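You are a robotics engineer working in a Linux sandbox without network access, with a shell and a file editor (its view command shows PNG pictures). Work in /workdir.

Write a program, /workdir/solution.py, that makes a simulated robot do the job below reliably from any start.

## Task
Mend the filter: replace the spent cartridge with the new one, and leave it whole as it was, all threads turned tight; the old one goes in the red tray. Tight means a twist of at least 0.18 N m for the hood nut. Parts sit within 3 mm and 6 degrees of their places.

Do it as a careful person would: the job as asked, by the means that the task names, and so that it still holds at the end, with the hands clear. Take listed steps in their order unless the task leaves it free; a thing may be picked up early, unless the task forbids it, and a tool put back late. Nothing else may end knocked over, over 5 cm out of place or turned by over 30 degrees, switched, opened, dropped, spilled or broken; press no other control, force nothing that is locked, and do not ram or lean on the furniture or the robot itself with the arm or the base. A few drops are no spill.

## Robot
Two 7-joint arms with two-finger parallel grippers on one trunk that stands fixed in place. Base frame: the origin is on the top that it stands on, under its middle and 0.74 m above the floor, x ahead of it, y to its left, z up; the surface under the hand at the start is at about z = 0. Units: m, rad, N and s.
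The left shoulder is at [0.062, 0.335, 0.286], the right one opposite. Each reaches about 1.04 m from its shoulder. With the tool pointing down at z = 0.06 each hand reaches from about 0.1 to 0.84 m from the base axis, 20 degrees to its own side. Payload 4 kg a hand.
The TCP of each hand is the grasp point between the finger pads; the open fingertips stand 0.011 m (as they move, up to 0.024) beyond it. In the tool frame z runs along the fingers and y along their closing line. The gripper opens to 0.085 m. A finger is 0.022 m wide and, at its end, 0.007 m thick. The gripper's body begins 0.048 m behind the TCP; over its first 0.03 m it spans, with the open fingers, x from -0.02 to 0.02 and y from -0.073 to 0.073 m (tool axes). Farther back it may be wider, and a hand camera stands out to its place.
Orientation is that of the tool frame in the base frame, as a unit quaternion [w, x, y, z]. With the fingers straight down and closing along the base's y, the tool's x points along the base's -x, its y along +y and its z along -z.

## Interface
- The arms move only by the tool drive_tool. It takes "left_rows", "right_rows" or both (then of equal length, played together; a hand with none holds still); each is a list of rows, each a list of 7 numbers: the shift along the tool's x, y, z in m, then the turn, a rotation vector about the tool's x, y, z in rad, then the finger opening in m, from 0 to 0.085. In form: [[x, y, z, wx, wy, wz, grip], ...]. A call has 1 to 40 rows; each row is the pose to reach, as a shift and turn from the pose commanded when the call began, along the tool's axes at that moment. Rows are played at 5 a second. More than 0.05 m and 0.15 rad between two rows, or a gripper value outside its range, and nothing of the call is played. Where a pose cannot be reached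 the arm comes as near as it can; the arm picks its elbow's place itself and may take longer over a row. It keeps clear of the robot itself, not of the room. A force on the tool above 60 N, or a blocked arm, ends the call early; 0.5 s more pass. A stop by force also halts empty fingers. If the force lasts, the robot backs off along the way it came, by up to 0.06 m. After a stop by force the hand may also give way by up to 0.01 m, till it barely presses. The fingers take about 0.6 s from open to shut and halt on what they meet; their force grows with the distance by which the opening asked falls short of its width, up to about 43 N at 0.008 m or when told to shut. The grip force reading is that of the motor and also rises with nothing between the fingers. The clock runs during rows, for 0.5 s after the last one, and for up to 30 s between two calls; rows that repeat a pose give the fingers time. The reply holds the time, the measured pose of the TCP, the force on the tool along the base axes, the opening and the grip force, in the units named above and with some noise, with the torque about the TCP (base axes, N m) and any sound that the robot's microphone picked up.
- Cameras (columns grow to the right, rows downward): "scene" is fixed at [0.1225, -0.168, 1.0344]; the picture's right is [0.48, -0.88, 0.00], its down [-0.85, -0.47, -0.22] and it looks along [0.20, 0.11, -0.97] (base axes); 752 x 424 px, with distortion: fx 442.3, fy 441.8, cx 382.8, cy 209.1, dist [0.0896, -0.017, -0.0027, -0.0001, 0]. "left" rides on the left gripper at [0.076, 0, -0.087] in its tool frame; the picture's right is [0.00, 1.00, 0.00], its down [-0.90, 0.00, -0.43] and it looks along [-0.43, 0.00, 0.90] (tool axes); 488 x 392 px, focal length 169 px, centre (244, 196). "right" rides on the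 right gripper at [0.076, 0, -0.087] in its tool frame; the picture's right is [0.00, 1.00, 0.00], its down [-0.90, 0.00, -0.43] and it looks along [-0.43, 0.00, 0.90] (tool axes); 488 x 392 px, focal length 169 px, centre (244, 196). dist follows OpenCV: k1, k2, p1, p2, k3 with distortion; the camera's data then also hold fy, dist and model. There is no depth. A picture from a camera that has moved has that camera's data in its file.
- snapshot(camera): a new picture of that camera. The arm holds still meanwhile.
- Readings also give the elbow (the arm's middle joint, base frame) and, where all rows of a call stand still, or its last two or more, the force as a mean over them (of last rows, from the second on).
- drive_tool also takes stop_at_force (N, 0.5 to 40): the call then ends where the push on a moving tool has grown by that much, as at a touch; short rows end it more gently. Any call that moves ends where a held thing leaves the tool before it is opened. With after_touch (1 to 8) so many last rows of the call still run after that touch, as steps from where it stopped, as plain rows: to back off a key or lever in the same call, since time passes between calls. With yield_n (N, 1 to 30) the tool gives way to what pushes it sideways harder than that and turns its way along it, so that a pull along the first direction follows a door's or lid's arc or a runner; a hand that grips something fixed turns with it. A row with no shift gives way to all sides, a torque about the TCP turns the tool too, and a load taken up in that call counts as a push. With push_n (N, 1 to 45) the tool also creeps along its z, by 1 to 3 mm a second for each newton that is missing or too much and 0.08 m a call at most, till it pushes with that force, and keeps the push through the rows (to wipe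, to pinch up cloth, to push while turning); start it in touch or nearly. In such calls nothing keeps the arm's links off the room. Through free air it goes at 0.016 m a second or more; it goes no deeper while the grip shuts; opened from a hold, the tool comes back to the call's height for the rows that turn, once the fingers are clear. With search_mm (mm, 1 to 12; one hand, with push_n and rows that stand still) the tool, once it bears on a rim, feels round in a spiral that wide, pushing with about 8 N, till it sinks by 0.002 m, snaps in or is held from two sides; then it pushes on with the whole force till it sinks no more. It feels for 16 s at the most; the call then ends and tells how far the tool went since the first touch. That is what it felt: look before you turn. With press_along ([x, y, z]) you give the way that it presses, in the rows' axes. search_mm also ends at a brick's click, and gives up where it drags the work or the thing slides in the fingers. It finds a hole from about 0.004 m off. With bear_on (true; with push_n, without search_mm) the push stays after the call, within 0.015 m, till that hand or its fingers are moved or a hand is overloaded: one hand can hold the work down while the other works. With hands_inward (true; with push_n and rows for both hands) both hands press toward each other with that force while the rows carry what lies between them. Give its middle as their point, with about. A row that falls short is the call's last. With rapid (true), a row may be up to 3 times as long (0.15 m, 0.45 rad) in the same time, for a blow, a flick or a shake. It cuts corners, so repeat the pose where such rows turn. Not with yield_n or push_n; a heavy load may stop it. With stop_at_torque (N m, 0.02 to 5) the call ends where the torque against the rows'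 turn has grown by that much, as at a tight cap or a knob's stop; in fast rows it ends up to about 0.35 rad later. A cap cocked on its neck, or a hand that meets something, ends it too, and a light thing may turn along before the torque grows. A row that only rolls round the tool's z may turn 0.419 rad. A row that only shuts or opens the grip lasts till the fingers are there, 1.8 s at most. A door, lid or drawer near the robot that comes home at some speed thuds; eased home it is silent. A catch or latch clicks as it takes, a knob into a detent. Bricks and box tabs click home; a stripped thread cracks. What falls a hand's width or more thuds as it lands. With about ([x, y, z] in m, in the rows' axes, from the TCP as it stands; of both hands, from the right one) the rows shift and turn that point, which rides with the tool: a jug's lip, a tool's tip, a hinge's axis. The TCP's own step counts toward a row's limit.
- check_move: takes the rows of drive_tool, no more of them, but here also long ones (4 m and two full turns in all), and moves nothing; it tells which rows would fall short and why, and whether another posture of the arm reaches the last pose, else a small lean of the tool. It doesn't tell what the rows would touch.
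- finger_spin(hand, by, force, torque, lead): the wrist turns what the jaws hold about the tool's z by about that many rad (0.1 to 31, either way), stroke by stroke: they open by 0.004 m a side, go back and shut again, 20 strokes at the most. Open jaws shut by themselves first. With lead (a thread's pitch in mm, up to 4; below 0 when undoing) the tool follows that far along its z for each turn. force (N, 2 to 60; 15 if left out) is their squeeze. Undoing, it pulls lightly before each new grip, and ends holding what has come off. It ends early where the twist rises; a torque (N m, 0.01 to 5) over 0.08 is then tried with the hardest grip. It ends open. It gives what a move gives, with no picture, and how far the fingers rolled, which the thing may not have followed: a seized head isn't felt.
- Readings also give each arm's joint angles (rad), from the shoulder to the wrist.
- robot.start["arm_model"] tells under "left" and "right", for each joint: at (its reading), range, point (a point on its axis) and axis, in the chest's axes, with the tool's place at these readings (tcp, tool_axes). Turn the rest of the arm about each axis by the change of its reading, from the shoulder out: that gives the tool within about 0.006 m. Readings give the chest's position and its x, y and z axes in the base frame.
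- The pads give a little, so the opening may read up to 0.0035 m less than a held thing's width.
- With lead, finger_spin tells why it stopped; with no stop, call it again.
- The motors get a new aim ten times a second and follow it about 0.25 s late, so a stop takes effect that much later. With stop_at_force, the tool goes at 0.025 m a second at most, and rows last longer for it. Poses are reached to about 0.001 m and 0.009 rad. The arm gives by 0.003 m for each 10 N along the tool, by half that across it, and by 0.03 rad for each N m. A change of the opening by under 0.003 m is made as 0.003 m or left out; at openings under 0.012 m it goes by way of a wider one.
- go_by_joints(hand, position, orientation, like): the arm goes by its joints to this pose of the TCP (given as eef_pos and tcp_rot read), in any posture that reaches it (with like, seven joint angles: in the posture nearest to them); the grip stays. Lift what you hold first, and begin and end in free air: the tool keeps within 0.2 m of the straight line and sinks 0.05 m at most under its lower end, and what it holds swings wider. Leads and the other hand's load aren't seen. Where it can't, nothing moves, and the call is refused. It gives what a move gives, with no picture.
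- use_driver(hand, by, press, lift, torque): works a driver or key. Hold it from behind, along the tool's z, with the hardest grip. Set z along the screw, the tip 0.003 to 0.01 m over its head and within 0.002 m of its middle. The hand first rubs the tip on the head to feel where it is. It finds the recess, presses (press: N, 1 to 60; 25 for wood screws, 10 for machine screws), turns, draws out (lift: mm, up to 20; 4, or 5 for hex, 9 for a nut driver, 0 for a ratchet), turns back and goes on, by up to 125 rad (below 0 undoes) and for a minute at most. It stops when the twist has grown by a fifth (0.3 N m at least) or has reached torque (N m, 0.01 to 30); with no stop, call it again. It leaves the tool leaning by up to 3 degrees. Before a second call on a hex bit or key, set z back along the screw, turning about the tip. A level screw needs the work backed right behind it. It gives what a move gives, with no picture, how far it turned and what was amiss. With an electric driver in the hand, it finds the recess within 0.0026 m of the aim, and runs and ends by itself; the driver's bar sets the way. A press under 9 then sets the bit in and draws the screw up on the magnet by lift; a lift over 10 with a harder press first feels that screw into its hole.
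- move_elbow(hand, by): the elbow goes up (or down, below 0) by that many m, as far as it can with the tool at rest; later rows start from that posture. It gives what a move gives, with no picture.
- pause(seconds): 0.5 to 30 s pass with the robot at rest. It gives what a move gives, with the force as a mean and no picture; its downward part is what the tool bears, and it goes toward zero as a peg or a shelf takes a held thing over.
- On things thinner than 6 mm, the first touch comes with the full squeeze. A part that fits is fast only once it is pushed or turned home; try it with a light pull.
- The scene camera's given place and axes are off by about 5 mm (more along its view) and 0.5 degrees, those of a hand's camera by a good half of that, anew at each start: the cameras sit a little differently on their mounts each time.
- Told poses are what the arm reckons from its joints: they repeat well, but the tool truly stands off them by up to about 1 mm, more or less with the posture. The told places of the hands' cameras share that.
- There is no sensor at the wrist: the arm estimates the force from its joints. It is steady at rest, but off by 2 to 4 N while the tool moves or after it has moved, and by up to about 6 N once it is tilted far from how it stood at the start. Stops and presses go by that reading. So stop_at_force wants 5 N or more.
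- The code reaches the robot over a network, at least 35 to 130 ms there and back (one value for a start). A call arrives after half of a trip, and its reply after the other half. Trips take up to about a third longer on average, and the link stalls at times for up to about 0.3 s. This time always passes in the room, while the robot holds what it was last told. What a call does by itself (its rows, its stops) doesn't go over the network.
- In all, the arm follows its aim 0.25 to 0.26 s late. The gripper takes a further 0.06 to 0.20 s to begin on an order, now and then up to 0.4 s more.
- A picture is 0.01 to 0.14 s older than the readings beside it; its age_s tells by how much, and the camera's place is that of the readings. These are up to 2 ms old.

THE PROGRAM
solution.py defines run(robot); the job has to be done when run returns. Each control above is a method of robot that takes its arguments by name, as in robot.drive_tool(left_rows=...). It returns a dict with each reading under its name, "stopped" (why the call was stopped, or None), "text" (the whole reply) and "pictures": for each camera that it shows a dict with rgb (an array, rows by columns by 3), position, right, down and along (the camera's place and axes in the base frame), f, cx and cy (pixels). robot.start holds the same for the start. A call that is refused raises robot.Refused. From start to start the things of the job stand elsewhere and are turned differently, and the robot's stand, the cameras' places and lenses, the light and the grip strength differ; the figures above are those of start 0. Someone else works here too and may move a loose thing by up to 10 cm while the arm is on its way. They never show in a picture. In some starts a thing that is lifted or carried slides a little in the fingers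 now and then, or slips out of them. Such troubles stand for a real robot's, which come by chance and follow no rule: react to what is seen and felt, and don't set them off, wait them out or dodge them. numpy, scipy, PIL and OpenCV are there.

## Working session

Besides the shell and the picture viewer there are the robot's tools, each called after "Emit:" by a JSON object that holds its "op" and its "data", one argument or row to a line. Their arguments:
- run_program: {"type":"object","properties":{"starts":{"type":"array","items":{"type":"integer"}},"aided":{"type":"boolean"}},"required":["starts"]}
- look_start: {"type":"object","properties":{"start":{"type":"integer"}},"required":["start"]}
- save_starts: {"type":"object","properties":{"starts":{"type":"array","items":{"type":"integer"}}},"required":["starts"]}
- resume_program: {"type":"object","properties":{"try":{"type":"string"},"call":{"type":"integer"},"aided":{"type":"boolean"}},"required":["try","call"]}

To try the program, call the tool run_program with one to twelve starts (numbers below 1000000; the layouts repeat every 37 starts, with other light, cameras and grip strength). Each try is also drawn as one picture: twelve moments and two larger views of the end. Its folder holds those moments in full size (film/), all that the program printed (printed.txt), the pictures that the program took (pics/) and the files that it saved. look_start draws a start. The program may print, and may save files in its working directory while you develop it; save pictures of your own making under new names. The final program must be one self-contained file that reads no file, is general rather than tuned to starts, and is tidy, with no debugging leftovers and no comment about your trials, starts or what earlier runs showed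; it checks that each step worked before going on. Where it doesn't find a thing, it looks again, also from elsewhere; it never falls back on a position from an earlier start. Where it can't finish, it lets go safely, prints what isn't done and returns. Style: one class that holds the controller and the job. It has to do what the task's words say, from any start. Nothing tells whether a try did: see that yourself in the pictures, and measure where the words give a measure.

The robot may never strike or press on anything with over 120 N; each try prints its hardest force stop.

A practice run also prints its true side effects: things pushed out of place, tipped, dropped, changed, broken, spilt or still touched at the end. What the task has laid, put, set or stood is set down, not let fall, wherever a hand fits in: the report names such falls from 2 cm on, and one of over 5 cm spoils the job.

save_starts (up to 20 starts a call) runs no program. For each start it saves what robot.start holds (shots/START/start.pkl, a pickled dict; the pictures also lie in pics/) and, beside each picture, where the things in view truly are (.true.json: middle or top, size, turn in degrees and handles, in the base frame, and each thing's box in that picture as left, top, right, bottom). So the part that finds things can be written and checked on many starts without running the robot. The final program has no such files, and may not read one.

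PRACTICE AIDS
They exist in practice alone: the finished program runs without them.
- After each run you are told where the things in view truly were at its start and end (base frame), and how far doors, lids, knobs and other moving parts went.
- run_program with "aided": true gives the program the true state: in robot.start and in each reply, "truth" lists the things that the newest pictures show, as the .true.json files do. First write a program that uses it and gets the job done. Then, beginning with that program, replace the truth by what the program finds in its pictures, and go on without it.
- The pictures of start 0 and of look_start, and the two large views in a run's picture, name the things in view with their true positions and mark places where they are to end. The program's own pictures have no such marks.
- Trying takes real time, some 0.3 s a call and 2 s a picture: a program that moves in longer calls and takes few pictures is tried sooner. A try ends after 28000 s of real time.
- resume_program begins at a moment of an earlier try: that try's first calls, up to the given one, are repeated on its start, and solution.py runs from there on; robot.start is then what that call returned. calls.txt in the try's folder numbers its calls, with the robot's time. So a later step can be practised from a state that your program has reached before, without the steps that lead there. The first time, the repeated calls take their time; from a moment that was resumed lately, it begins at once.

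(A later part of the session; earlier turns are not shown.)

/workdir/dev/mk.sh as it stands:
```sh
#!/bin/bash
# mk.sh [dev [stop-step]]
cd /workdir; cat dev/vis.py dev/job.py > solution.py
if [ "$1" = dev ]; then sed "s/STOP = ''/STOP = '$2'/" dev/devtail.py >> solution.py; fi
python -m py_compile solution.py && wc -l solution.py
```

```bash
cd /workdir && cat dev/mv.py; python dev/mv.py '021_start29/mo421' 2>&1 | tail -3; grep -nE "STEP|TOSSED|RESULT|TROUBLE" runs/021_start29/log.txt | cut -c1-170 | head -30
```

```text
"""all views of saved make_out calls, cropped round the truth"""
import sys; sys.argv,A=sys.argv[:1],sys.argv[1:]
sys.path.insert(0,'/workdir/dev')
from mo import *
ims=[];tags=[]
for g in A:
    j,th,V,others,centre,radius,t=load('/workdir/runs/'+g+'.pkl'); c=np.array(t['centre'])
    for v in (V*4)[:4]:
        p=project(v,c).astype(int); r=int((0.04 if th.kind=='nut' else .06)*169/np.linalg.norm(v.pose[:3,3]-c)); box=(p[0]-r,p[1]-r,p[0]+r,p[1]+r)
        ims.append(draw(v,[],box,100/r).resize((180,180))); tags.append(g[9:])
mont(ims,tags,8,'/workdir/dev/a.png')
1:0 0.0 STEP survey @0/0
16:9 32.1 STEP toss nut @70/21
75:68 160.3 TOSSED nut @268/24
76:68 160.3 STEP stand nut @268/24
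85:79 177.2 TROUBLE the arm doesn't get to where it should ['stand_up', 'locate', 'travel', 'move'] @286/24
98:95 203.9 TROUBLE the arm doesn't get to where it should ['stand_up', 'locate', 'travel', 'move'] @330/31
111:111 231.6 TROUBLE the arm doesn't get to where it should ['stand_up', 'locate', 'travel', 'move'] @371/38
112:111 231.6 RESULT False nut [503.6, 517.6, 20.5] -60.0 tilt0.0 f0.32 ERR [104.6, 77.6, -0.5] yaw 133.0 tilt 180 @371/38
114:112 232.6 STEP aside @372/38
119:116 236.3 TROUBLE the arm doesn't get to where it should ['put_aside', 'pick', 'unscrew', 'hover', 'travel', 'move'] @377/38
125:121 240.4 TROUBLE the arm doesn't get to where it should ['put_aside', 'pick', 'unscrew', 'hover', 'travel', 'move'] @381/38
131:126 244.6 TROUBLE the arm doesn't get to where it should ['put_aside', 'pick', 'unscrew', 'hover', 'travel', 'move'] @385/38
132:126 244.6 STEP toss hood @385/38
145:138 261.4 TOSSED hood @411/39
146:138 261.4 STEP toss hood @411/39
165:157 297.5 TOSSED hood @467/45
166:157 297.5 STEP stand hood @467/45
173:163 303.5 TROUBLE the arm doesn't get to where it should ['stand_up', 'locate', 'travel', 'move'] @474/45
187:181 333.3 TROUBLE the arm doesn't get to where it should ['stand_up', 'locate', 'travel', 'move'] @514/52
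202:199 367.1 TROUBLE the arm doesn't get to where it should ['stand_up', 'locate', 'travel', 'move'] @554/64
203:199 367.1 RESULT False hood [422.9, 385.2, 20.0] -15.6 tilt0.0 f0.33 ERR [-32.1, 9.2, -70.0] yaw 174.0 tilt 28 @554/64
205:200 368.1 STEP toss @555/64
231:233 416.6 TROUBLE the spent cartridge isn't to be found ['toss', 'pick', 'grasp', 'hover', 'seek'] @618/71
261:270 476.4 TROUBLE the spent cartridge isn't to be found ['toss', 'pick', 'grasp', 'hover', 'seek'] @686/77
289:305 529.8 TROUBLE the spent cartridge isn't to be found ['toss', 'pick', 'grasp', 'hover', 'seek'] @753/85
290:305 529.8 STEP discard @753/85
318:340 584.8 TROUBLE the spent cartridge isn't to be found ['discard', 'pick', 'grasp', 'hover', 'seek'] @820/92
346:375 638.8 TROUBLE the spent cartridge isn't to be found ['discard', 'pick', 'grasp', 'hover', 'seek'] @888/99
376:412 698.1 TROUBLE the spent cartridge isn't to be found ['discard', 'pick', 'grasp', 'hover', 'seek'] @960/105
377:412 698.1 STEP toss hood @960/105
```

View /workdir/dev/a.png

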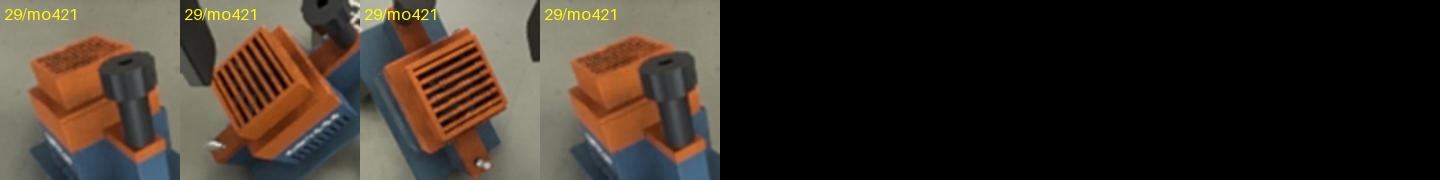

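```bash
cd /workdir && python dev/undef.py; dev/mk.sh dev
```

```text
undefined set()
undefined attr set()
unused {'run'} {'__getattr__', '__init__'}
long [356, 1063]
1520 solution.py
```

Emit:
{"op": "run_program", "data": {
  "starts": [3,7,9,10,11,30,13,1,12,18,29,35],
  "aided": true
}}

```text
start 3: the program ran to its end; ended at 823 s after 499 calls; force stops 0; side effects: none; picture: runs/023_start3/film.png
truly, at the start (base frame, m): filter tub middle [0.3, 0.004, 0.033], turned -116.0 degrees; new cartridge middle [0.425, -0.162, 0.028], turned 88.0 degrees; fan hood middle [0.3, 0.004, 0.066], turned -116.0 degrees; hood nut middle [0.326, 0.056, 0.072], turned -116.0 degrees; hood nut middle [0.275, -0.048, 0.072], turned -116.0 degrees; red tray top [0.39, 0.21, 0.004], turned -64.0 degrees; scrap tray middle [0.39, 0.21, 0.013], turned -64.0 degrees; fume filter leaflet middle [0.596, 0.038, 0.133], turned -94.0 degrees; extruder cover middle [0.39, -0.395, 0.007], turned -84.0 degrees; tension lever middle [0.27, -0.429, 0.007], turned -80.0 degrees; extruder body middle [0.38, -0.495, 0.011], turned -98.0 degrees
truly, at the end (base frame, m): filter tub middle [0.299, -0.006, 0.033], turned -117.0 degrees; fan hood middle [0.298, -0.005, 0.066], turned -116.0 degrees; hood nut middle [0.325, 0.046, 0.072], turned 52.0 degrees; hood nut middle [0.273, -0.057, 0.072], turned 85.0 degrees; spent cartridge middle [0.39, 0.208, 0.032], turned -154.0 degrees; red tray top [0.39, 0.21, 0.004], turned -64.0 degrees; scrap tray middle [0.39, 0.21, 0.013], turned -64.0 degrees; fume filter leaflet middle [0.596, 0.038, 0.133], turned -94.0 degrees; pivot bush middle [0.28, -0.52, 0.008], turned -90.0 degrees; extruder body middle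 [0.38, -0.495, 0.011], turned -98.0 degrees; tension lever middle [0.27, -0.429, 0.007], turned -80.0 degrees; extruder cover middle [0.39, -0.395, 0.007], turned -84.0 degrees; extruder leaflet middle [0.609, -0.63, 0.133], turned -90.0 degrees; feed knob middle [0.355, -0.73, 0.007], turned 90.0 degrees; idler bearing middle [0.28, -0.74, 0.004], turned -90.0 degrees
A nut is tight; the twist on it read 0.36 N m.
A nut is tight; the twist on it read 0.37 N m.
The filter is mended.

start 7: the program ran to its end; ended at 853 s after 511 calls; force stops 0; side effects: none; picture: runs/023_start7/film.png
truly, at the start (base frame, m): filter tub middle [0.493, 0.383, 0.033], turned -113.0 degrees; new cartridge middle [0.599, 0.311, 0.028], turned 9.0 degrees; fan hood middle [0.493, 0.383, 0.066], turned -113.0 degrees; hood nut middle [0.515, 0.436, 0.072], turned -113.0 degrees; hood nut middle [0.47, 0.329, 0.072], turned -113.0 degrees; red tray top [0.723, 0.468, 0.004], turned -146.0 degrees; extruder cover middle [0.35, 0.081, 0.007], turned -129.0 degrees; extruder body middle [0.272, 0.018, 0.011], turned -143.0 degrees; tension lever middle [0.241, 0.142, 0.007], turned -125.0 degrees; pivot bush middle [0.184, 0.071, 0.008], turned -135.0 degrees; extruder leaflet middle [0.338, -0.24, 0.133], turned -135.0 degrees; scrap tray middle [0.723, 0.468, 0.013], turned -146.0 degrees; fume filter leaflet middle [0.733, 0.149, 0.133], turned -138.0 degrees
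truly, at the end (base frame, m): filter tub middle [0.494, 0.381, 0.033], turned -112.0 degrees; fan hood middle [0.494, 0.382, 0.066], turned -113.0 degrees; hood nut middle [0.516, 0.435, 0.072], turned 134.0 degrees; hood nut middle [0.472, 0.327, 0.072], turned 148.0 degrees; spent cartridge middle [0.726, 0.47, 0.032], turned -56.0 degrees; red tray top [0.723, 0.468, 0.004], turned -146.0 degrees; extruder leaflet middle [0.338, -0.24, 0.133], turned -135.0 degrees; scrap tray middle [0.723, 0.468, 0.013], turned -146.0 degrees; fume filter leaflet middle [0.733, 0.149, 0.133], turned -138.0 degrees; extruder body middle [0.272, 0.018, 0.011], turned -143.0 degrees; hex screwdriver middle [0.008, -0.265, 0.076], turned -135.0 degrees; feed knob middle [0.088, -0.131, 0.007], turned 45.0 degrees; extruder cover middle [0.35, 0.081, 0.007], turned -129.0 degrees; pivot bush middle [0.184, 0.071, 0.008], turned -135.0 degrees; tension lever middle [0.241, 0.142, 0.007], turned -125.0 degrees; cap screw middle [0.043, -0.233, 0.022], turned 45.0 degrees
A nut is tight; the twist on it read 0.44 N m.
A nut is tight; the twist on it read 0.36 N m.
The filter is mended.

start 9: the program ran to its end; ended at 972 s after 567 calls; force stops 0; side effects: none; picture: runs/023_start9/film.png
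truly, at the start (base frame, m): filter tub middle [0.55, 0.532, 0.033], turned -163.0 degrees; new cartridge middle [0.526, 0.287, 0.028], turned -44.0 degrees; fan hood middle [0.55, 0.532, 0.066], turned -163.0 degrees; hood nut middle [0.605, 0.549, 0.072], turned -163.0 degrees; hood nut middle [0.494, 0.515, 0.072], turned -163.0 degrees; red tray top [0.745, 0.673, 0.004], turned -125.0 degrees; extruder body middle [0.343, 0.088, 0.011], turned -143.0 degrees; extruder cover middle [0.421, 0.152, 0.007], turned -129.0 degrees; extruder leaflet middle [0.409, -0.169, 0.133], turned -135.0 degrees; pivot bush middle [0.255, 0.141, 0.008], turned -135.0 degrees; tension lever middle [0.312, 0.213, 0.007], turned -125.0 degrees; feed knob middle [0.159, -0.06, 0.007], turned 45.0 degrees
truly, at the end (base frame, m): filter tub middle [0.546, 0.524, 0.033], turned -162.0 degrees; fan hood middle [0.546, 0.525, 0.066], turned -162.0 degrees; hood nut middle [0.601, 0.542, 0.072], turned -34.0 degrees; hood nut middle [0.491, 0.506, 0.072], turned -46.0 degrees; spent cartridge middle [0.734, 0.666, 0.032], turned -124.0 degrees; red tray top [0.745, 0.673, 0.004], turned -125.0 degrees; hex screwdriver middle [0.079, -0.194, 0.076], turned -135.0 degrees; extruder leaflet middle [0.409, -0.169, 0.133], turned -135.0 degrees; scrap tray middle [0.745, 0.673, 0.013], turned -125.0 degrees; feed knob middle [0.159, -0.06, 0.007], turned 45.0 degrees; idler bearing middle [0.099, -0.014, 0.004], turned -135.0 degrees; fume filter leaflet middle [0.817, 0.255, 0.133], turned -137.0 degrees; drive gear middle [0.057, -0.057, 0.007], turned 45.0 degrees; extruder body middle [0.343, 0.088, 0.011], turned -143.0 degrees; pressure spring middle [0.018, -0.117, 0.009],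 turned -135.0 degrees; spring rest middle [0.018, -0.117, 0.003], turned -135.0 degrees
While trying to put the new cartridge in: the new cartridge slipped out of the fingers
While trying to put the first nut on: the nut slipped out of the fingers
A nut is tight; the twist on it read 0.34 N m.
A nut is tight; the twist on it read 0.33 N m.
The filter is mended.

start 10: the program ran to its end; ended at 919 s after 535 calls; force stops 0; side effects: none; picture: runs/023_start10/film.png
truly, at the start (base frame, m): filter tub middle [0.601, 0.371, 0.033], turned -139.0 degrees; new cartridge middle [0.452, 0.28, 0.028], turned 150.0 degrees; fan hood middle [0.601, 0.371, 0.066], turned -139.0 degrees; hood nut middle [0.644, 0.41, 0.072], turned -139.0 degrees; hood nut middle [0.557, 0.333, 0.072], turned -139.0 degrees; red tray top [0.725, 0.507, 0.004], turned -124.0 degrees; extruder cover middle [0.35, 0.081, 0.007], turned -129.0 degrees; extruder body middle [0.272, 0.018, 0.011], turned -143.0 degrees; tension lever middle [0.241, 0.142, 0.007], turned -125.0 degrees; pivot bush middle [0.184, 0.071, 0.008], turned -135.0 degrees; extruder leaflet middle [0.338, -0.24, 0.133], turned -135.0 degrees; scrap tray middle [0.725, 0.507, 0.013], turned -124.0 degrees
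truly, at the end (base frame, m): filter tub middle [0.584, 0.373, 0.033], turned -139.0 degrees; fan hood middle [0.583, 0.372, 0.066], turned -138.0 degrees; hood nut middle [0.627, 0.411, 0.072], turned -32.0 degrees; hood nut middle [0.54, 0.334, 0.072], turned -9.0 degrees; spent cartridge middle [0.729, 0.507, 0.032], turned -127.0 degrees; red tray top [0.726, 0.507, 0.004], turned -124.0 degrees; fume filter leaflet middle [0.79, 0.275, 0.133], turned -132.0 degrees; scrap tray middle [0.726, 0.507, 0.013], turned -124.0 degrees; extruder leaflet middle [0.338, -0.24, 0.133], turned -135.0 degrees; extruder body middle [0.272, 0.018, 0.011], turned -143.0 degrees; hex screwdriver middle [0.008, -0.265, 0.076], turned -135.0 degrees; feed knob middle [0.088, -0.131, 0.007], turned 45.0 degrees; pivot bush middle [0.184, 0.071, 0.008], turned -135.0 degrees; cap screw middle [0.043, -0.233, 0.022], turned 45.0 degrees; extruder cover middle [0.35, 0.081, 0.007], turned -129.0 degrees; idler bearing middle [0.028, -0.085, 0.004], turned -135.0 degrees
While trying to take the first nut off: the nut slipped out of the fingers
A nut is tight; the twist on it read 0.40 N m.
A nut is tight; the twist on it read 0.41 N m.
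The filter is mended.

start 11: the program ran to its end; ended at 625 s after 317 calls; force stops 0; side effects: none; picture: runs/023_start11/film.png
truly, at the start (base frame, m): filter tub middle [0.473, 0.049, 0.033], turned -9.0 degrees; new cartridge middle [0.46, -0.075, 0.028], turned -36.0 degrees; fan hood middle [0.473, 0.049, 0.066], turned -9.0 degrees; hood nut middle [0.416, 0.058, 0.072], turned -9.0 degrees; hood nut middle [0.531, 0.04, 0.072], turned -9.0 degrees; red tray top [0.179, 0.076, 0.004], turned 26.0 degrees; fume filter leaflet middle [0.536, 0.273, 0.133], turned -5.0 degrees; scrap tray middle [0.179, 0.076, 0.013], turned 26.0 degrees
truly, at the end (base frame, m): filter tub middle [0.469, 0.04, 0.033], turned 3.0 degrees; new cartridge middle [0.46, -0.075, 0.028], turned -36.0 degrees; fan hood middle [0.58, -0.121, 0.02], turned 30.0 degrees; hood nut middle [0.339, 0.031, 0.021], turned 172.0 degrees; hood nut middle [0.601, -0.014, 0.021], turned 165.0 degrees; spent cartridge middle [0.177, 0.078, 0.032], turned 116.0 degrees; red tray top [0.179, 0.076, 0.004], turned 26.0 degrees; fume filter leaflet middle [0.536, 0.273, 0.133], turned -5.0 degrees; tension lever middle [0.829, -0.03, 0.007], turned 10.0 degrees; extruder cover middle [0.795, 0.09, 0.007], turned 6.0 degrees; scrap tray middle [0.179, 0.076, 0.013], turned 26.0 degrees
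While trying to put the new cartridge in: the label of the new cartridge isn't to be seen
While trying to put the new cartridge in: the label of the new cartridge isn't to be seen
While trying to put the new cartridge in: the label of the new cartridge isn't to be seen
While trying to put the new cartridge in: the label of the new cartridge isn't to be seen
While trying to put the new cartridge in: the label of the new cartridge isn't to be seen
While trying to put the new cartridge in: the label of the new cartridge isn't to be seen
While trying to put the new cartridge in: the label of the new cartridge isn't to be seen
While trying to put the new cartridge in: the label of the new cartridge isn't to be seen
Not done: put the new cartridge in; put the hood on; put the first nut on; tighten the first nut; put the second nut on; tighten the second nut; set the filter straight; check the result

start 30: the program ran to its end; ended at 878 s after 526 calls; force stops 0; side effects: none; picture: runs/023_start30/film.png
truly, at the start (base frame, m): filter tub middle [0.64, 0.449, 0.033], turned -114.0 degrees; new cartridge middle [0.603, 0.291, 0.028], turned -98.0 degrees; fan hood middle [0.64, 0.449, 0.066], turned -114.0 degrees; hood nut middle [0.664, 0.502, 0.072], turned -114.0 degrees; hood nut middle [0.617, 0.396, 0.072], turned -114.0 degrees; red tray top [0.786, 0.578, 0.004], turned -118.0 degrees; extruder body middle [0.308, 0.053, 0.011], turned -143.0 degrees; extruder leaflet middle [0.374, -0.204, 0.133], turned -135.0 degrees; extruder cover middle [0.385, 0.117, 0.007], turned -129.0 degrees; pivot bush middle [0.219, 0.106, 0.008], turned -135.0 degrees; tension lever middle [0.277, 0.178, 0.007], turned -125.0 degrees; feed knob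 middle [0.124, -0.095, 0.007], turned 45.0 degrees
truly, at the end (base frame, m): filter tub middle [0.638, 0.45, 0.033], turned -114.0 degrees; fan hood middle [0.638, 0.449, 0.066], turned 66.0 degrees; hood nut middle [0.661, 0.503, 0.072], turned -11.0 degrees; hood nut middle [0.614, 0.397, 0.072], turned 152.0 degrees; spent cartridge middle [0.774, 0.576, 0.032], turned -28.0 degrees; red tray top [0.786, 0.578, 0.004], turned -118.0 degrees; scrap tray middle [0.786, 0.578, 0.013], turned -118.0 degrees; fume filter leaflet middle [0.853, 0.277, 0.133], turned -138.0 degrees; extruder body middle [0.308, 0.053, 0.011], turned -143.0 degrees; extruder leaflet middle [0.374, -0.204, 0.133], turned -135.0 degrees; extruder cover middle [0.385, 0.117, 0.007], turned -129.0 degrees; pivot bush middle [0.219, 0.106, 0.008], turned -135.0 degrees; tension lever middle [0.277, 0.178, 0.007], turned -125.0 degrees; feed knob middle [0.124, -0.095, 0.007], turned 45.0 degrees; idler bearing middle [0.064, -0.05, 0.004], turned -135.0 degrees
While trying to take the hood off: the hood slipped out of the fingers
While trying to tighten the first nut: the hood isn't seen where it should be
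A nut is tight; the twist on it read 0.40 N m.
A nut is tight; the twist on it read 0.41 N m.
The filter is mended.

start 13: the program ran to its end; ended at 458 s after 237 calls; force stops 0; side effects: none; picture: runs/023_start13/film.png
truly, at the start (base frame, m): filter tub middle [0.266, -0.066, 0.033], turned -111.0 degrees; new cartridge middle [0.166, -0.212, 0.028], turned -156.0 degrees; fan hood middle [0.266, -0.066, 0.066], turned -111.0 degrees; hood nut middle [0.287, -0.012, 0.072], turned -111.0 degrees; hood nut middle [0.245, -0.12, 0.072], turned -111.0 degrees; red tray top [0.252, 0.217, 0.004], turned -89.0 degrees; fume filter leaflet middle [0.506, 0.025, 0.133], turned -91.0 degrees; extruder cover middle [0.29, -0.395, 0.007], turned -84.0 degrees; extruder body middle [0.28, -0.495, 0.011], turned -98.0 degrees; extruder leaflet middle [0.509, -0.63, 0.133], turned -90.0 degrees; scrap tray middle [0.252, 0.217, 0.013], turned -89.0 degrees; tension lever middle [0.17, -0.429, 0.007], turned -80.0 degrees
truly, at the end (base frame, m): filter tub middle [0.252, -0.065, 0.033], turned -100.0 degrees; new cartridge middle [0.166, -0.212, 0.028], turned -156.0 degrees; fan hood middle [0.256, 0.076, 0.02], turned -60.0 degrees; hood nut middle [0.174, -0.044, 0.021], turned 54.0 degrees; hood nut middle [0.347, -0.105, 0.021], turned 113.0 degrees; spent cartridge middle [0.267, 0.209, 0.032], turned 3.0 degrees; red tray top [0.252, 0.217, 0.004], turned -89.0 degrees; extruder cover middle [0.29, -0.395, 0.007], turned -84.0 degrees; tension lever middle [0.17, -0.429, 0.007], turned -80.0 degrees; extruder body middle [0.28, -0.495, 0.011], turned -98.0 degrees; pivot bush middle [0.18, -0.52, 0.008], turned -90.0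 degrees; fume filter leaflet middle [0.506, 0.025, 0.133], turned -91.0 degrees; extruder leaflet middle [0.509, -0.63, 0.133], turned -90.0 degrees; feed knob middle [0.255, -0.73, 0.007], turned 90.0 degrees; idler bearing middle [0.18, -0.74, 0.004], turned -90.0 degrees; hex screwdriver middle [0.293, -0.881, 0.076], turned -90.0 degrees
While trying to put the new cartridge in: the label of the new cartridge isn't to be seen
While trying to put the new cartridge in: the label of the new cartridge isn't to be seen
While trying to put the new cartridge in: the label of the new cartridge isn't to be seen
While trying to put the new cartridge in: the label of the new cartridge isn't to be seen
While trying to put the new cartridge in: the label of the new cartridge isn't to be seen
While trying to put the new cartridge in: the label of the new cartridge isn't to be seen
While trying to put the new cartridge in: the label of the new cartridge isn't to be seen
While trying to put the new cartridge in: the label of the new cartridge isn't to be seen
Not done: put the new cartridge in; put the hood on; put the first nut on; tighten the first nut; put the second nut on; tighten the second nut; set the filter straight; check the result

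start 1: the program ran to its end; ended at 418 s after 230 calls; force stops 0; side effects: none; picture: runs/023_start1/film.png
truly, at the start (base frame, m): filter tub middle [0.276, -0.043, 0.033], turned -100.0 degrees; new cartridge middle [0.244, -0.188, 0.028], turned -177.0 degrees; fan hood middle [0.276, -0.043, 0.066], turned -100.0 degrees; hood nut middle [0.286, 0.015, 0.072], turned -100.0 degrees; hood nut middle [0.266, -0.1, 0.072], turned -100.0 degrees; red tray top [0.288, 0.148, 0.004], turned -18.0 degrees; fume filter leaflet middle [0.614, 0.05, 0.133], turned -87.0 degrees; extruder cover middle [0.39, -0.395, 0.007], turned -84.0 degrees; scrap tray middle [0.288, 0.148, 0.013], turned -18.0 degrees; extruder body middle [0.38, -0.495, 0.011], turned -98.0 degrees; tension lever middle [0.27, -0.429, 0.007], turned -80.0 degrees
truly, at the end (base frame, m): filter tub middle [0.27, -0.043, 0.033], turned -86.0 degrees; new cartridge middle [0.17, -0.295, 0.028], turned -171.0 degrees; fan hood middle [0.41, -0.144, 0.02], turned -60.0 degrees; hood nut middle [0.379, -0.039, 0.021], turned 104.0 degrees; spent cartridge middle [0.288, 0.15, 0.032], turned -17.0 degrees; tension lever middle [0.27, -0.429, 0.007], turned -80.0 degrees; extruder cover middle [0.39, -0.395, 0.007], turned -84.0 degrees; extruder body middle [0.38, -0.495, 0.011], turned -98.0 degrees; idler bearing middle [0.28, -0.74, 0.004], turned -90.0 degrees; feed knob middle [0.355, -0.73, 0.007], turned 90.0 degrees; drive gear middle [0.28, -0.8, 0.007], turned 90.0 degrees; cap screw middle [0.395, -0.8, 0.022], turned 90.0 degrees; hex screwdriver middle [0.393, -0.881, 0.076], turned -90.0 degrees; extruder leaflet middle [0.609, -0.63, 0.133], turned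 -90.0 degrees
While trying to put the new cartridge in: the hand was stopped while it rolled
While trying to put the new cartridge in: the arm doesn't get to where it should
While trying to put the new cartridge in: the arm doesn't get to where it should
While trying to put the new cartridge in: the arm doesn't get to where it should
While trying to put the new cartridge in: the arm doesn't get to where it should
While trying to put the new cartridge in: the arm doesn't get to where it should
While trying to put the new cartridge in: the arm doesn't get to where it should
While trying to put the new cartridge in: the arm doesn't get to where it should
Not done: put the new cartridge in; put the hood on; put the first nut on; tighten the first nut; put the second nut on; tighten the second nut; set the filter straight; check the result

start 12: the program ran to its end; ended at 854 s after 497 calls; force stops 0; side effects: none; picture: runs/023_start12/film.png
truly, at the start (base frame, m): filter tub middle [0.192, -0.136, 0.033], turned -117.0 degrees; new cartridge middle [0.216, 0.023, 0.028], turned 114.0 degrees; fan hood middle [0.192, -0.136, 0.066], turned -117.0 degrees; hood nut middle [0.219, -0.084, 0.072], turned -117.0 degrees; hood nut middle [0.165, -0.187, 0.072], turned -117.0 degrees; red tray top [0.188, 0.186, 0.004], turned -115.0 degrees; fume filter leaflet middle [0.448, -0.143, 0.133], turned -94.0 degrees; scrap tray middle [0.188, 0.186, 0.013], turned -115.0 degrees; extruder cover middle [0.24, -0.445, 0.007], turned -84.0 degrees; extruder body middle [0.23, -0.545, 0.011], turned -98.0 degrees
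truly, at the end (base frame, m): filter tub middle [0.193, -0.13, 0.033], turned -118.0 degrees; fan hood middle [0.194, -0.13, 0.066], turned -118.0 degrees; hood nut middle [0.22, -0.078, 0.072], turned 37.0 degrees; hood nut middle [0.166, -0.181, 0.072], turned 62.0 degrees; spent cartridge middle [0.198, 0.177, 0.032], turned -24.0 degrees; red tray top [0.188, 0.186, 0.004], turned -115.0 degrees; fume filter leaflet middle [0.448, -0.143, 0.133], turned -94.0 degrees; extruder cover middle [0.24, -0.445, 0.007], turned -84.0 degrees; extruder body middle [0.23, -0.545, 0.011], turned -98.0 degrees; extruder leaflet middle [0.459, -0.68, 0.133], turned -90.0 degrees; scrap tray middle [0.188, 0.186, 0.013], turned -115.0 degrees; tension lever middle [0.12, -0.479, 0.007], turned -80.0 degrees
A nut is tight; the twist on it read 0.37 N m.
A nut is tight; the twist on it read 0.28 N m.
The filter is mended.

start 18: the program ran to its end; ended at 827 s after 492 calls; force stops 0; side effects: none; picture: runs/023_start18/film.png
truly, at the start (base frame, m): filter tub middle [0.226, -0.017, 0.033], turned -115.0 degrees; new cartridge middle [0.28, -0.198, 0.028], turned -26.0 degrees; fan hood middle [0.226, -0.017, 0.066], turned -115.0 degrees; hood nut middle [0.25, 0.036, 0.072], turned -115.0 degrees; hood nut middle [0.201, -0.069, 0.072], turned -115.0 degrees; red tray top [0.194, 0.241, 0.004], turned -103.0 degrees; fume filter leaflet middle [0.487, 0.037, 0.133], turned -81.0 degrees; scrap tray middle [0.194, 0.241, 0.013], turned -103.0 degrees; extruder cover middle [0.29, -0.395, 0.007], turned -84.0 degrees
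truly, at the end (base frame, m): filter tub middle [0.215, -0.024, 0.033], turned -116.0 degrees; new cartridge middle [0.217, -0.023, 0.036], turned -116.0 degrees; fan hood middle [0.215, -0.022, 0.066], turned -116.0 degrees; hood nut middle [0.241, 0.029, 0.072], turned 41.0 degrees; hood nut middle [0.189, -0.076, 0.072], turned 17.0 degrees; spent cartridge middle [0.198, 0.242, 0.032], turned -102.0 degrees; red tray top [0.194, 0.241, 0.004], turned -103.0 degrees; fume filter leaflet middle [0.487, 0.037, 0.133], turned -81.0 degrees; scrap tray middle [0.194, 0.241, 0.013], turned -103.0 degrees; extruder cover middle [0.29, -0.395, 0.007], turned -84.0 degrees
A nut is tight; the twist on it read 0.36 N m.
A nut is tight; the twist on it read 0.31 N m.
The filter is mended.

start 29: the program ran to its end; ended at 878 s after 527 calls; force stops 0; side effects: none; picture: runs/023_start29/film.png
truly, at the start (base frame, m): filter tub middle [0.545, 0.429, 0.033], turned -122.0 degrees; new cartridge middle [0.4, 0.363, 0.028], turned -82.0 degrees; fan hood middle [0.545, 0.429, 0.066], turned -122.0 degrees; hood nut middle [0.576, 0.478, 0.072], turned -122.0 degrees; hood nut middle [0.514, 0.38, 0.072], turned -122.0 degrees; red tray top [0.756, 0.563, 0.004], turned -131.0 degrees; extruder cover middle [0.35, 0.081, 0.007], turned -129.0 degrees; extruder body middle [0.272, 0.018, 0.011], turned -143.0 degrees; tension lever middle [0.241, 0.142, 0.007], turned -125.0 degrees; pivot bush middle [0.184, 0.071, 0.008], turned -135.0 degrees; extruder leaflet middle [0.338, -0.24, 0.133], turned -135.0 degrees; scrap tray middle [0.756, 0.563, 0.013], turned -131.0 degrees; fume filter leaflet middle [0.728, 0.187, 0.133], turned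 -126.0 degrees; feed knob middle [0.088, -0.131, 0.007], turned 45.0 degrees
truly, at the end (base frame, m): filter tub middle [0.544, 0.43, 0.033], turned -123.0 degrees; fan hood middle [0.544, 0.43, 0.066], turned -123.0 degrees; hood nut middle [0.576, 0.479, 0.072], turned -39.0 degrees; hood nut middle [0.513, 0.381, 0.073], turned 30.0 degrees; spent cartridge middle [0.743, 0.559, 0.032], turned -41.0 degrees; red tray top [0.756, 0.563, 0.004], turned -131.0 degrees; extruder cover middle [0.35, 0.081, 0.007], turned -129.0 degrees; extruder body middle [0.272, 0.018, 0.011], turned -143.0 degrees; tension lever middle [0.241, 0.142, 0.007], turned -125.0 degrees; pivot bush middle [0.184, 0.071, 0.008], turned -135.0 degrees; fume filter leaflet middle [0.728, 0.187, 0.133], turned -126.0 degrees; scrap tray middle [0.756, 0.563, 0.013], turned -131.0 degrees; extruder leaflet middle [0.338, -0.24, 0.133], turned -135.0 degrees; feed knob middle [0.088, -0.131, 0.007], turned 45.0 degrees
A nut is tight; the twist on it read 0.28 N m.
A nut is tight; the twist on it read 0.34 N m.
The filter is mended.

start 35: the program ran to its end; ended at 779 s after 476 calls; force stops 0; side effects: none; picture: runs/023_start35/film.png
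truly, at the start (base frame, m): filter tub middle [0.223, 0.033, 0.033], turned -113.0 degrees; new cartridge middle [0.369, -0.117, 0.028], turned 94.0 degrees; fan hood middle [0.223, 0.033, 0.066], turned -113.0 degrees; hood nut middle [0.246, 0.087, 0.072], turned -113.0 degrees; hood nut middle [0.2, -0.02, 0.072], turned -113.0 degrees; red tray top [0.387, 0.068, 0.004], turned -3.0 degrees; fume filter leaflet middle [0.623, -0.017, 0.133], turned -89.0 degrees; scrap tray middle [0.387, 0.068, 0.013], turned -3.0 degrees; extruder cover middle [0.39, -0.395, 0.007], turned -84.0 degrees; tension lever middle [0.27, -0.429, 0.007], turned -80.0 degrees
truly, at the end (base frame, m): filter tub middle [0.216, 0.031, 0.033], turned -123.0 degrees; fan hood middle [0.216, 0.03, 0.066], turned -123.0 degrees; hood nut middle [0.248, 0.079, 0.072], turned 43.0 degrees; hood nut middle [0.184, -0.018, 0.072], turned 90.0 degrees; spent cartridge middle [0.389, 0.069, 0.032], turned -94.0 degrees; red tray top [0.387, 0.068, 0.004], turned -3.0 degrees; scrap tray middle [0.387, 0.068, 0.013], turned -3.0 degrees; tension lever middle [0.27, -0.429, 0.007], turned -80.0 degrees; extruder body middle [0.38, -0.495, 0.011], turned -98.0 degrees; pivot bush middle [0.28, -0.52, 0.008], turned -90.0 degrees; extruder cover middle [0.39, -0.395, 0.007], turned -84.0 degrees; fume filter leaflet middle [0.623, -0.017, 0.133], turned -89.0 degrees; extruder leaflet middle [0.609, -0.63, 0.133], turned -90.0 degrees
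A nut is tight; the twist on it read 0.54 N m.
A nut is tight; the twist on it read 0.26 N m.
The filter is mended.
```

```bash
cd /workdir && cat dev/lg.sh; for s in 11 13 1; do grep -nE "STEP put the new|TROUBLE" runs/023_start$s/log.txt | head -4| cut -c1-200; done; grep -A45 "STEP put the new" runs/023_start1/log.txt | cut -c1-260
```

```text
#!/bin/bash
# lg.sh run from to [all]
awk -v a=$2 -v b=$3 '$1>=a && $1<=b' /workdir/runs/$1/log.txt | sed -e "s/{'stop_at_force': \([0-9]*\)}/SF\1/; s/{'push_n': \([0-9]*\)}/P\1/; s/, / /g; s/-0\.0\([] ]\)/0\1/g; s/\([[ ]\)0\.0\([] ]\)/\10\2/g; s/\([[ ]\)0\.0\([] ]\)/\10\2/g; s/\([[ -]\)0\./\1./g; s/  */ /g; s/the commanded pose is now the measured one//; s/stopped in row/STOP/; s/ (.* hand)//" | if [ -z "$4" ]; then grep -v ' \. [lr] '; else cat; fi | cut -c1-${W:-230}
192:181 370.7 STEP put the new cartridge in @674/31
209:197 401.2 TROUBLE the label of the new cartridge isn't to be seen ['put_on', 'pick', 'grasp', 'orient'] @711/34
227:214 432.7 TROUBLE the label of the new cartridge isn't to be seen ['put_on', 'pick', 'grasp', 'orient'] @766/36
245:231 464.6 TROUBLE the label of the new cartridge isn't to be seen ['put_on', 'pick', 'grasp', 'orient'] @806/39
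192:181 375.3 STEP put the new cartridge in @694/31
199:187 384.2 TROUBLE the label of the new cartridge isn't to be seen ['put_on', 'pick', 'grasp', 'orient'] @707/32
207:194 394.5 TROUBLE the label of the new cartridge isn't to be seen ['put_on', 'pick', 'grasp', 'orient'] @722/34
215:201 404.7 TROUBLE the label of the new cartridge isn't to be seen ['put_on', 'pick', 'grasp', 'orient'] @735/35
191:180 361.3 STEP put the new cartridge in @672/29
209:194 386.9 TROUBLE the hand was stopped while it rolled ['put_on', 'pick', 'grasp', 'squeeze', 'squeeze', 'roll'] @706/32
215:199 392.1 TROUBLE the arm doesn't get to where it should ['put_on', 'pick', 'grasp', 'orient', 'hover', 'travel', 'move'] @711/32
221:204 396.6 TROUBLE the arm doesn't get to where it should ['put_on', 'pick', 'grasp', 'orient', 'hover', 'travel', 'move'] @718/32
180 361.3 STEP put the new cartridge in @672/29
181 364.3    . l 11 [0.0849, 0.3691, 0.0001, -0.006, -0.0085, 0.9331, 0.066]  -> [0.2595, -0.23, 0.1402] w 0.0661 g 0.0 F [-1.1, -1.8, -1.4] T 0.18 j7 0.14 @675/29
182 364.3   spot 0.0 True [0.72] new c [244.2, -183.2, 28.0] 3.3 tilt0.0 f0.86 ERR [0.2, 4.8, 0.0] yaw -177.0 tilt 0 @677/30
183 366.3    . l 5 [-0.0075, -0.0215, 0.0001, -0.0001, 0.0013, -0.5015, 0.066]  -> [0.2776, -0.2152, 0.1405] w 0.0661 g 0.0 F [-0.5, -0.9, -0.4] T 0.13 j7 -0.267 @679/30
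184 366.3   spot 0.0 True [0.73] new c [244.0, -183.5, 28.0] 3.1 tilt0.0 f0.81 ERR [0.0, 4.5, 0.0] yaw -177.0 tilt 0 @680/30
185 369.9    . l 13 [-0.045, -0.045, 0.0, 0.0003, 0.0009, -1.5694, 0.066]  -> [0.2742, -0.1514, 0.1403] w 0.0661 g 0.0 F [-0.4, -1.6, -0.6] T 0.12 j7 -1.543 @683/30
186 369.9   spot 0.0 True [0.73] new c [243.8, -184.0, 28.0] 3.0 tilt0.0 f0.89 ERR [-0.2, 4.0, 0.0] yaw -177.0 tilt 0 @685/31
187 374.4    . l 18 [-0.0458, 0.0003, 0.0004, 0.0017, -0.0016, 2.3595, 0.069]  -> [0.2435, -0.1862, 0.1397] w 0.0689 g 0.1 F [-1.2, -0.3, -0.9] T 0.22 j7 0.389 @689/31
188 374.4   spot 0.0 True [0.75] new c [244.9, -187.2, 28.0] -176.9 tilt0.0 f1.00 ERR [0.9, 0.8, 0.0] yaw -177.0 tilt 0 @691/31
189 377.4    . l 10 [-0.0005, -0.0005, 0.0443, -0.0004, 0.0004, -0.0019, 0.069] {'stop_at_force': 10} -> [0.2443, -0.1856, 0.0955] w 0.0689 g 0.0 F [-0.9, -0.8, -1.0] T 0.19 j7 0.394 @694/31
190 377.4   spot 0.0 False [0.18] new c [244.9, -185.5, 28.0] -176.3 tilt0.0 f0.02 ERR [63.9, 75.5, 0.0] yaw -174.0 tilt 0 @695/31
190 377.4   spot 0.06 True [0.85] new c [182.0, -260.0, 28.0] -173.5 tilt0.0 f0.99 ERR [1.0, 1.0, 0.0] yaw -174.0 tilt 0 @695/31
190 377.4   gauge new c [182.0, -260.0, 28.0] -173.5 tilt0.0 f0.99 ERR [1.0, 1.0, 0.0] yaw -174.0 tilt 0  @695/31
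191 383.0    . l 22 [0.0697, 0.0669, 0.0344, -0.0004, 0.0004, -0.0602, 0.069] {'stop_at_force': 10} -> [0.1796, -0.2593, 0.0634] w 0.0707 g 1.8 F [-1.4, -1.4, 3.7] T 0.08 j7 0.206 @700/32
192 383.0   spot 0.0 True [0.58] new c [176.7, -271.2, 28.0] -172.0 tilt0.0 f0.66 ERR [-0.3, 11.8, 0.0] yaw -172.0 tilt 0 @701/32
192 383.0   gauge new c [176.7, -271.2, 28.0] -172.0 tilt0.0 f0.66 ERR [-0.3, 11.8, 0.0] yaw -172.0 tilt 0  @701/32
193 384.4    . l 2 [0.01, 0.0051, 0.0027, 0.0032, -0.0054, -0.0257, 0.069]  -> [0.1762, -0.2697, 0.0605] w 0.0711 g 1.3 F [-0.8, -0.4, 2.5] T 0.17 j7 0.173 @703/32
194 386.9    . l 1 [0.0, 0.0, 0.0, 0.0, 0.0, 0.0, 0.042]  -> [0.1779, -0.2711, 0.0635] w 0.0413 g 0.1 F [0.1, -0.6, 0.9] T 0.0 j7 0.166 stopped in row 1 (left hand): the held thing left the tool; the commanded pose is now the measured one @706/32
194 386.9 TROUBLE the hand was stopped while it rolled ['put_on', 'pick', 'grasp', 'squeeze', 'squeeze', 'roll'] @706/32
195 388.9    . l 7 [0.0001, -0.0003, -0.0764, 0.0, -0.0, -0.0, 0.042]  -> [0.1771, -0.271, 0.1386] w 0.042 g 0.2 F [-0.5, -0.9, -1.1] T 0.04 j7 0.147 @707/32
196 389.8    . l 5 [0.0391, 0.0209, -0.0012, -0.0033, -0.0024, 0.4514, 0.042]  -> [0.1733, -0.2839, 0.1395] w 0.042 g 0.0 F [0.2, -0.2, -1.2] T 0.14 j7 0.25 left hand out of reach, approached as far as the arm can: row 2 (row 2: the arm would meet the other ar
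197 390.6    . l 4 [0.0287, 0.0115, -0.0004, -0.006, -0.0019, 0.3168, 0.042]  -> [0.1733, -0.2834, 0.1388] w 0.042 g 0.0 F [0.1, -0.2, -1.3] T 0.11 j7 0.25 left hand out of reach, approached as far as the arm can: row 1 (row 1: the arm would meet the other arm
198 391.3    . l 4 [0.0292, 0.0116, -0.0012, -0.0056, 0.0009, 0.3182, 0.042]  -> [0.1733, -0.2835, 0.139] w 0.042 g 0.0 F [0.1, -0.2, -1.2] T 0.09 j7 0.25 left hand out of reach, approached as far as the arm can: row 1 (row 1: the arm would meet the other arm;
199 392.1    . l 4 [0.0291, 0.0116, -0.0009, -0.0061, -0.0019, 0.3182, 0.042]  -> [0.1733, -0.2835, 0.1389] w 0.042 g 0.1 F [0.1, -0.2, -1.2] T 0.11 j7 0.25 left hand out of reach, approached as far as the arm can: row 1 (row 1: the arm would meet the other ar
199 392.1 TROUBLE the arm doesn't get to where it should ['put_on', 'pick', 'grasp', 'orient', 'hover', 'travel', 'move'] @711/32
200 393.4    . l 2 [0.0, -0.0, -0.001, 0.0, 0.0, -0.0, 0.042]  -> [0.1736, -0.2833, 0.1404] w 0.042 g 0.0 F [-0.9, -0.8, -1.1] T -0.08 j7 0.199 @712/32
201 394.2    . l 4 [0.0291, 0.0117, 0.0001, -0.0057, 0.0, 0.3182, 0.042]  -> [0.1735, -0.2832, 0.1401] w 0.042 g 0.0 F [-0.8, -0.8, -1.0] T -0.07 j7 0.199 left hand out of reach, approached as far as the arm can: row 1 (row 1: the arm would meet the other arm;
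202 395.1    . l 4 [0.0294, 0.0118, 0.0001, -0.0056, 0.0009, 0.3182, 0.042]  -> [0.1735, -0.2833, 0.1402] w 0.042 g 0.0 F [-0.8, -0.8, -1.0] T -0.08 j7 0.199 left hand out of reach, approached as far as the arm can: row 1 (row 1: the arm would meet the other a
203 395.9    . l 4 [0.0293, 0.0118, 0.0003, -0.0061, -0.0019, 0.3182, 0.042]  -> [0.1735, -0.2833, 0.1402] w 0.042 g 0.0 F [-0.9, -0.8, -1.0] T -0.08 j7 0.199 left hand out of reach, approached as far as the arm can: row 1 (row 1: the arm would meet the other 
204 396.6    . l 4 [0.0293, 0.0118, 0.0003, -0.0061, -0.0019, 0.3182, 0.042]  -> [0.1735, -0.2833, 0.1402] w 0.042 g 0.0 F [-0.8, -0.8, -1.0] T -0.07 j7 0.199 left hand out of reach, approached as far as the arm can: row 1 (row 1: the arm would meet the other 
204 396.6 TROUBLE the arm doesn't get to where it should ['put_on', 'pick', 'grasp', 'orient', 'hover', 'travel', 'move'] @718/32
205 397.6    . l 2 [0.0, 0.0, 0.0, 0.0, 0.0, -0.0, 0.042]  -> [0.1735, -0.2832, 0.1402] w 0.042 g 0.0 F [-0.8, -0.8, -1.0] T -0.06 j7 0.199 @719/32
206 398.4    . l 4 [0.0293, 0.0118, 0.0003, -0.0059, -0.0011, 0.3182, 0.042]  -> [0.1735, -0.2833, 0.1402] w 0.042 g 0.0 F [-0.8, -0.8, -1.0] T -0.09 j7 0.199 left hand out of reach, approached as far as the arm can: row 1 (row 1: the arm would meet the other 
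207 399.1    . l 4 [0.0293, 0.0118, 0.0003, -0.0061, -0.0019, 0.3182, 0.042]  -> [0.1735, -0.2833, 0.1402] w 0.042 g 0.1 F [-0.9, -0.8, -1.0] T -0.07 j7 0.199 left hand out of reach, approached as far as the arm can: row 1 (row 1: the arm would meet the other 
208 399.9    . l 4 [0.0293, 0.0118, 0.0003, -0.0061, -0.0019, 0.3182, 0.042]  -> [0.1735, -0.2833, 0.1402] w 0.042 g 0.1 F [-0.9, -0.7, -1.0] T -0.06 j7 0.199 left hand out of reach, approached as far as the arm can: row 1 (row 1: the arm would meet the other 
209 400.6    . l 4 [0.0293, 0.0118, 0.0003, -0.0061, -0.0019, 0.3182, 0.042]  -> [0.1735, -0.2833, 0.1402] w 0.042 g 0.2 F [-0.9, -0.7, -1.1] T -0.07 j7 0.199 left hand out of reach, approached as far as the arm can: row 1 (row 1: the arm would meet the other 
209 400.6 TROUBLE the arm doesn't get to where it should ['put_on', 'pick', 'grasp', 'orient', 'hover', 'travel', 'move'] @724/32
210 401.6    . l 2 [0.0, 0.0, 0.0, 0.0, 0.0, -0.0, 0.042]  -> [0.1735, -0.2832, 0.1402] w 0.042 g 0.2 F [-0.9, -0.9, -1.0] T -0.06 j7 0.199 @725/32
211 402.4    . l 4 [0.0293, 0.0118, 0.0003, -0.0059, -0.0011, 0.3182, 0.042]  -> [0.1735, -0.2832, 0.1402] w 0.042 g 0.1 F [-0.9, -0.7, -1.0] T -0.07 j7 0.199 left hand out of reach, approached as far as the arm can: row 1 (row 1: the arm would meet the other 
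212 403.1    . l 4 [0.0294, 0.0118, 0.0002, -0.0056, 0.0009, 0.3182, 0.042]  -> [0.1735, -0.2833, 0.1402] w 0.042 g 0.1 F [-0.9, -0.8, -1.0] T -0.06 j7 0.199 left hand out of reach, approached as far as the arm can: row 1 (row 1: the arm would meet the other a
213 403.9    . l 4 [0.0293, 0.0118, 0.0003, -0.0061, -0.0019, 0.3182, 0.042]  -> [0.1735, -0.2833, 0.1402] w 0.042 g 0.1 F [-0.8, -0.8, -1.0] T -0.06 j7 0.199 left hand out of reach, approached as far as the arm can: row 1 (row 1: the arm would meet the other 
214 404.6    . l 4 [0.0293, 0.0118, 0.0003, -0.0061, -0.0019, 0.3182, 0.042]  -> [0.1735, -0.2833, 0.1402] w 0.042 g 0.0 F [-0.9, -0.8, -1.0] T -0.08 j7 0.199 left hand out of reach, approached as far as the arm can: row 1 (row 1: the arm would meet the other 
214 404.6 TROUBLE the arm doesn't get to where it should ['put_on', 'pick', 'grasp', 'orient', 'hover', 'travel', 'move'] @730/32
215 405.6    . l 2 [0.0, 0.0, 0.0, 0.0, 0.0, -0.0, 0.042]  -> [0.1735, -0.2832, 0.1402] w 0.042 g 0.0 F [-0.8, -0.7, -1.0] T -0.07 j7 0.199 @731/32
216 406.4    . l 4 [0.0293, 0.0118, 0.0003, -0.0059, -0.0011, 0.3182, 0.042]  -> [0.1735, -0.2833, 0.1402] w 0.042 g 0.0 F [-0.9, -0.8, -1.0] T -0.07 j7 0.199 left hand out of reach, approached as far as the arm can: row 1 (row 1: the arm would meet the other 
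217 407.1    . l 4 [0.0293, 0.0118, 0.0002, -0.0056, 0.0009, 0.3182, 0.042]  -> [0.1735, -0.2832, 0.1402] w 0.042 g 0.1 F [-0.9, -0.8, -1.0] T -0.05 j7 0.199 left hand out of reach, approached as far as the arm can: row 1 (row 1: the arm would meet the other a
```

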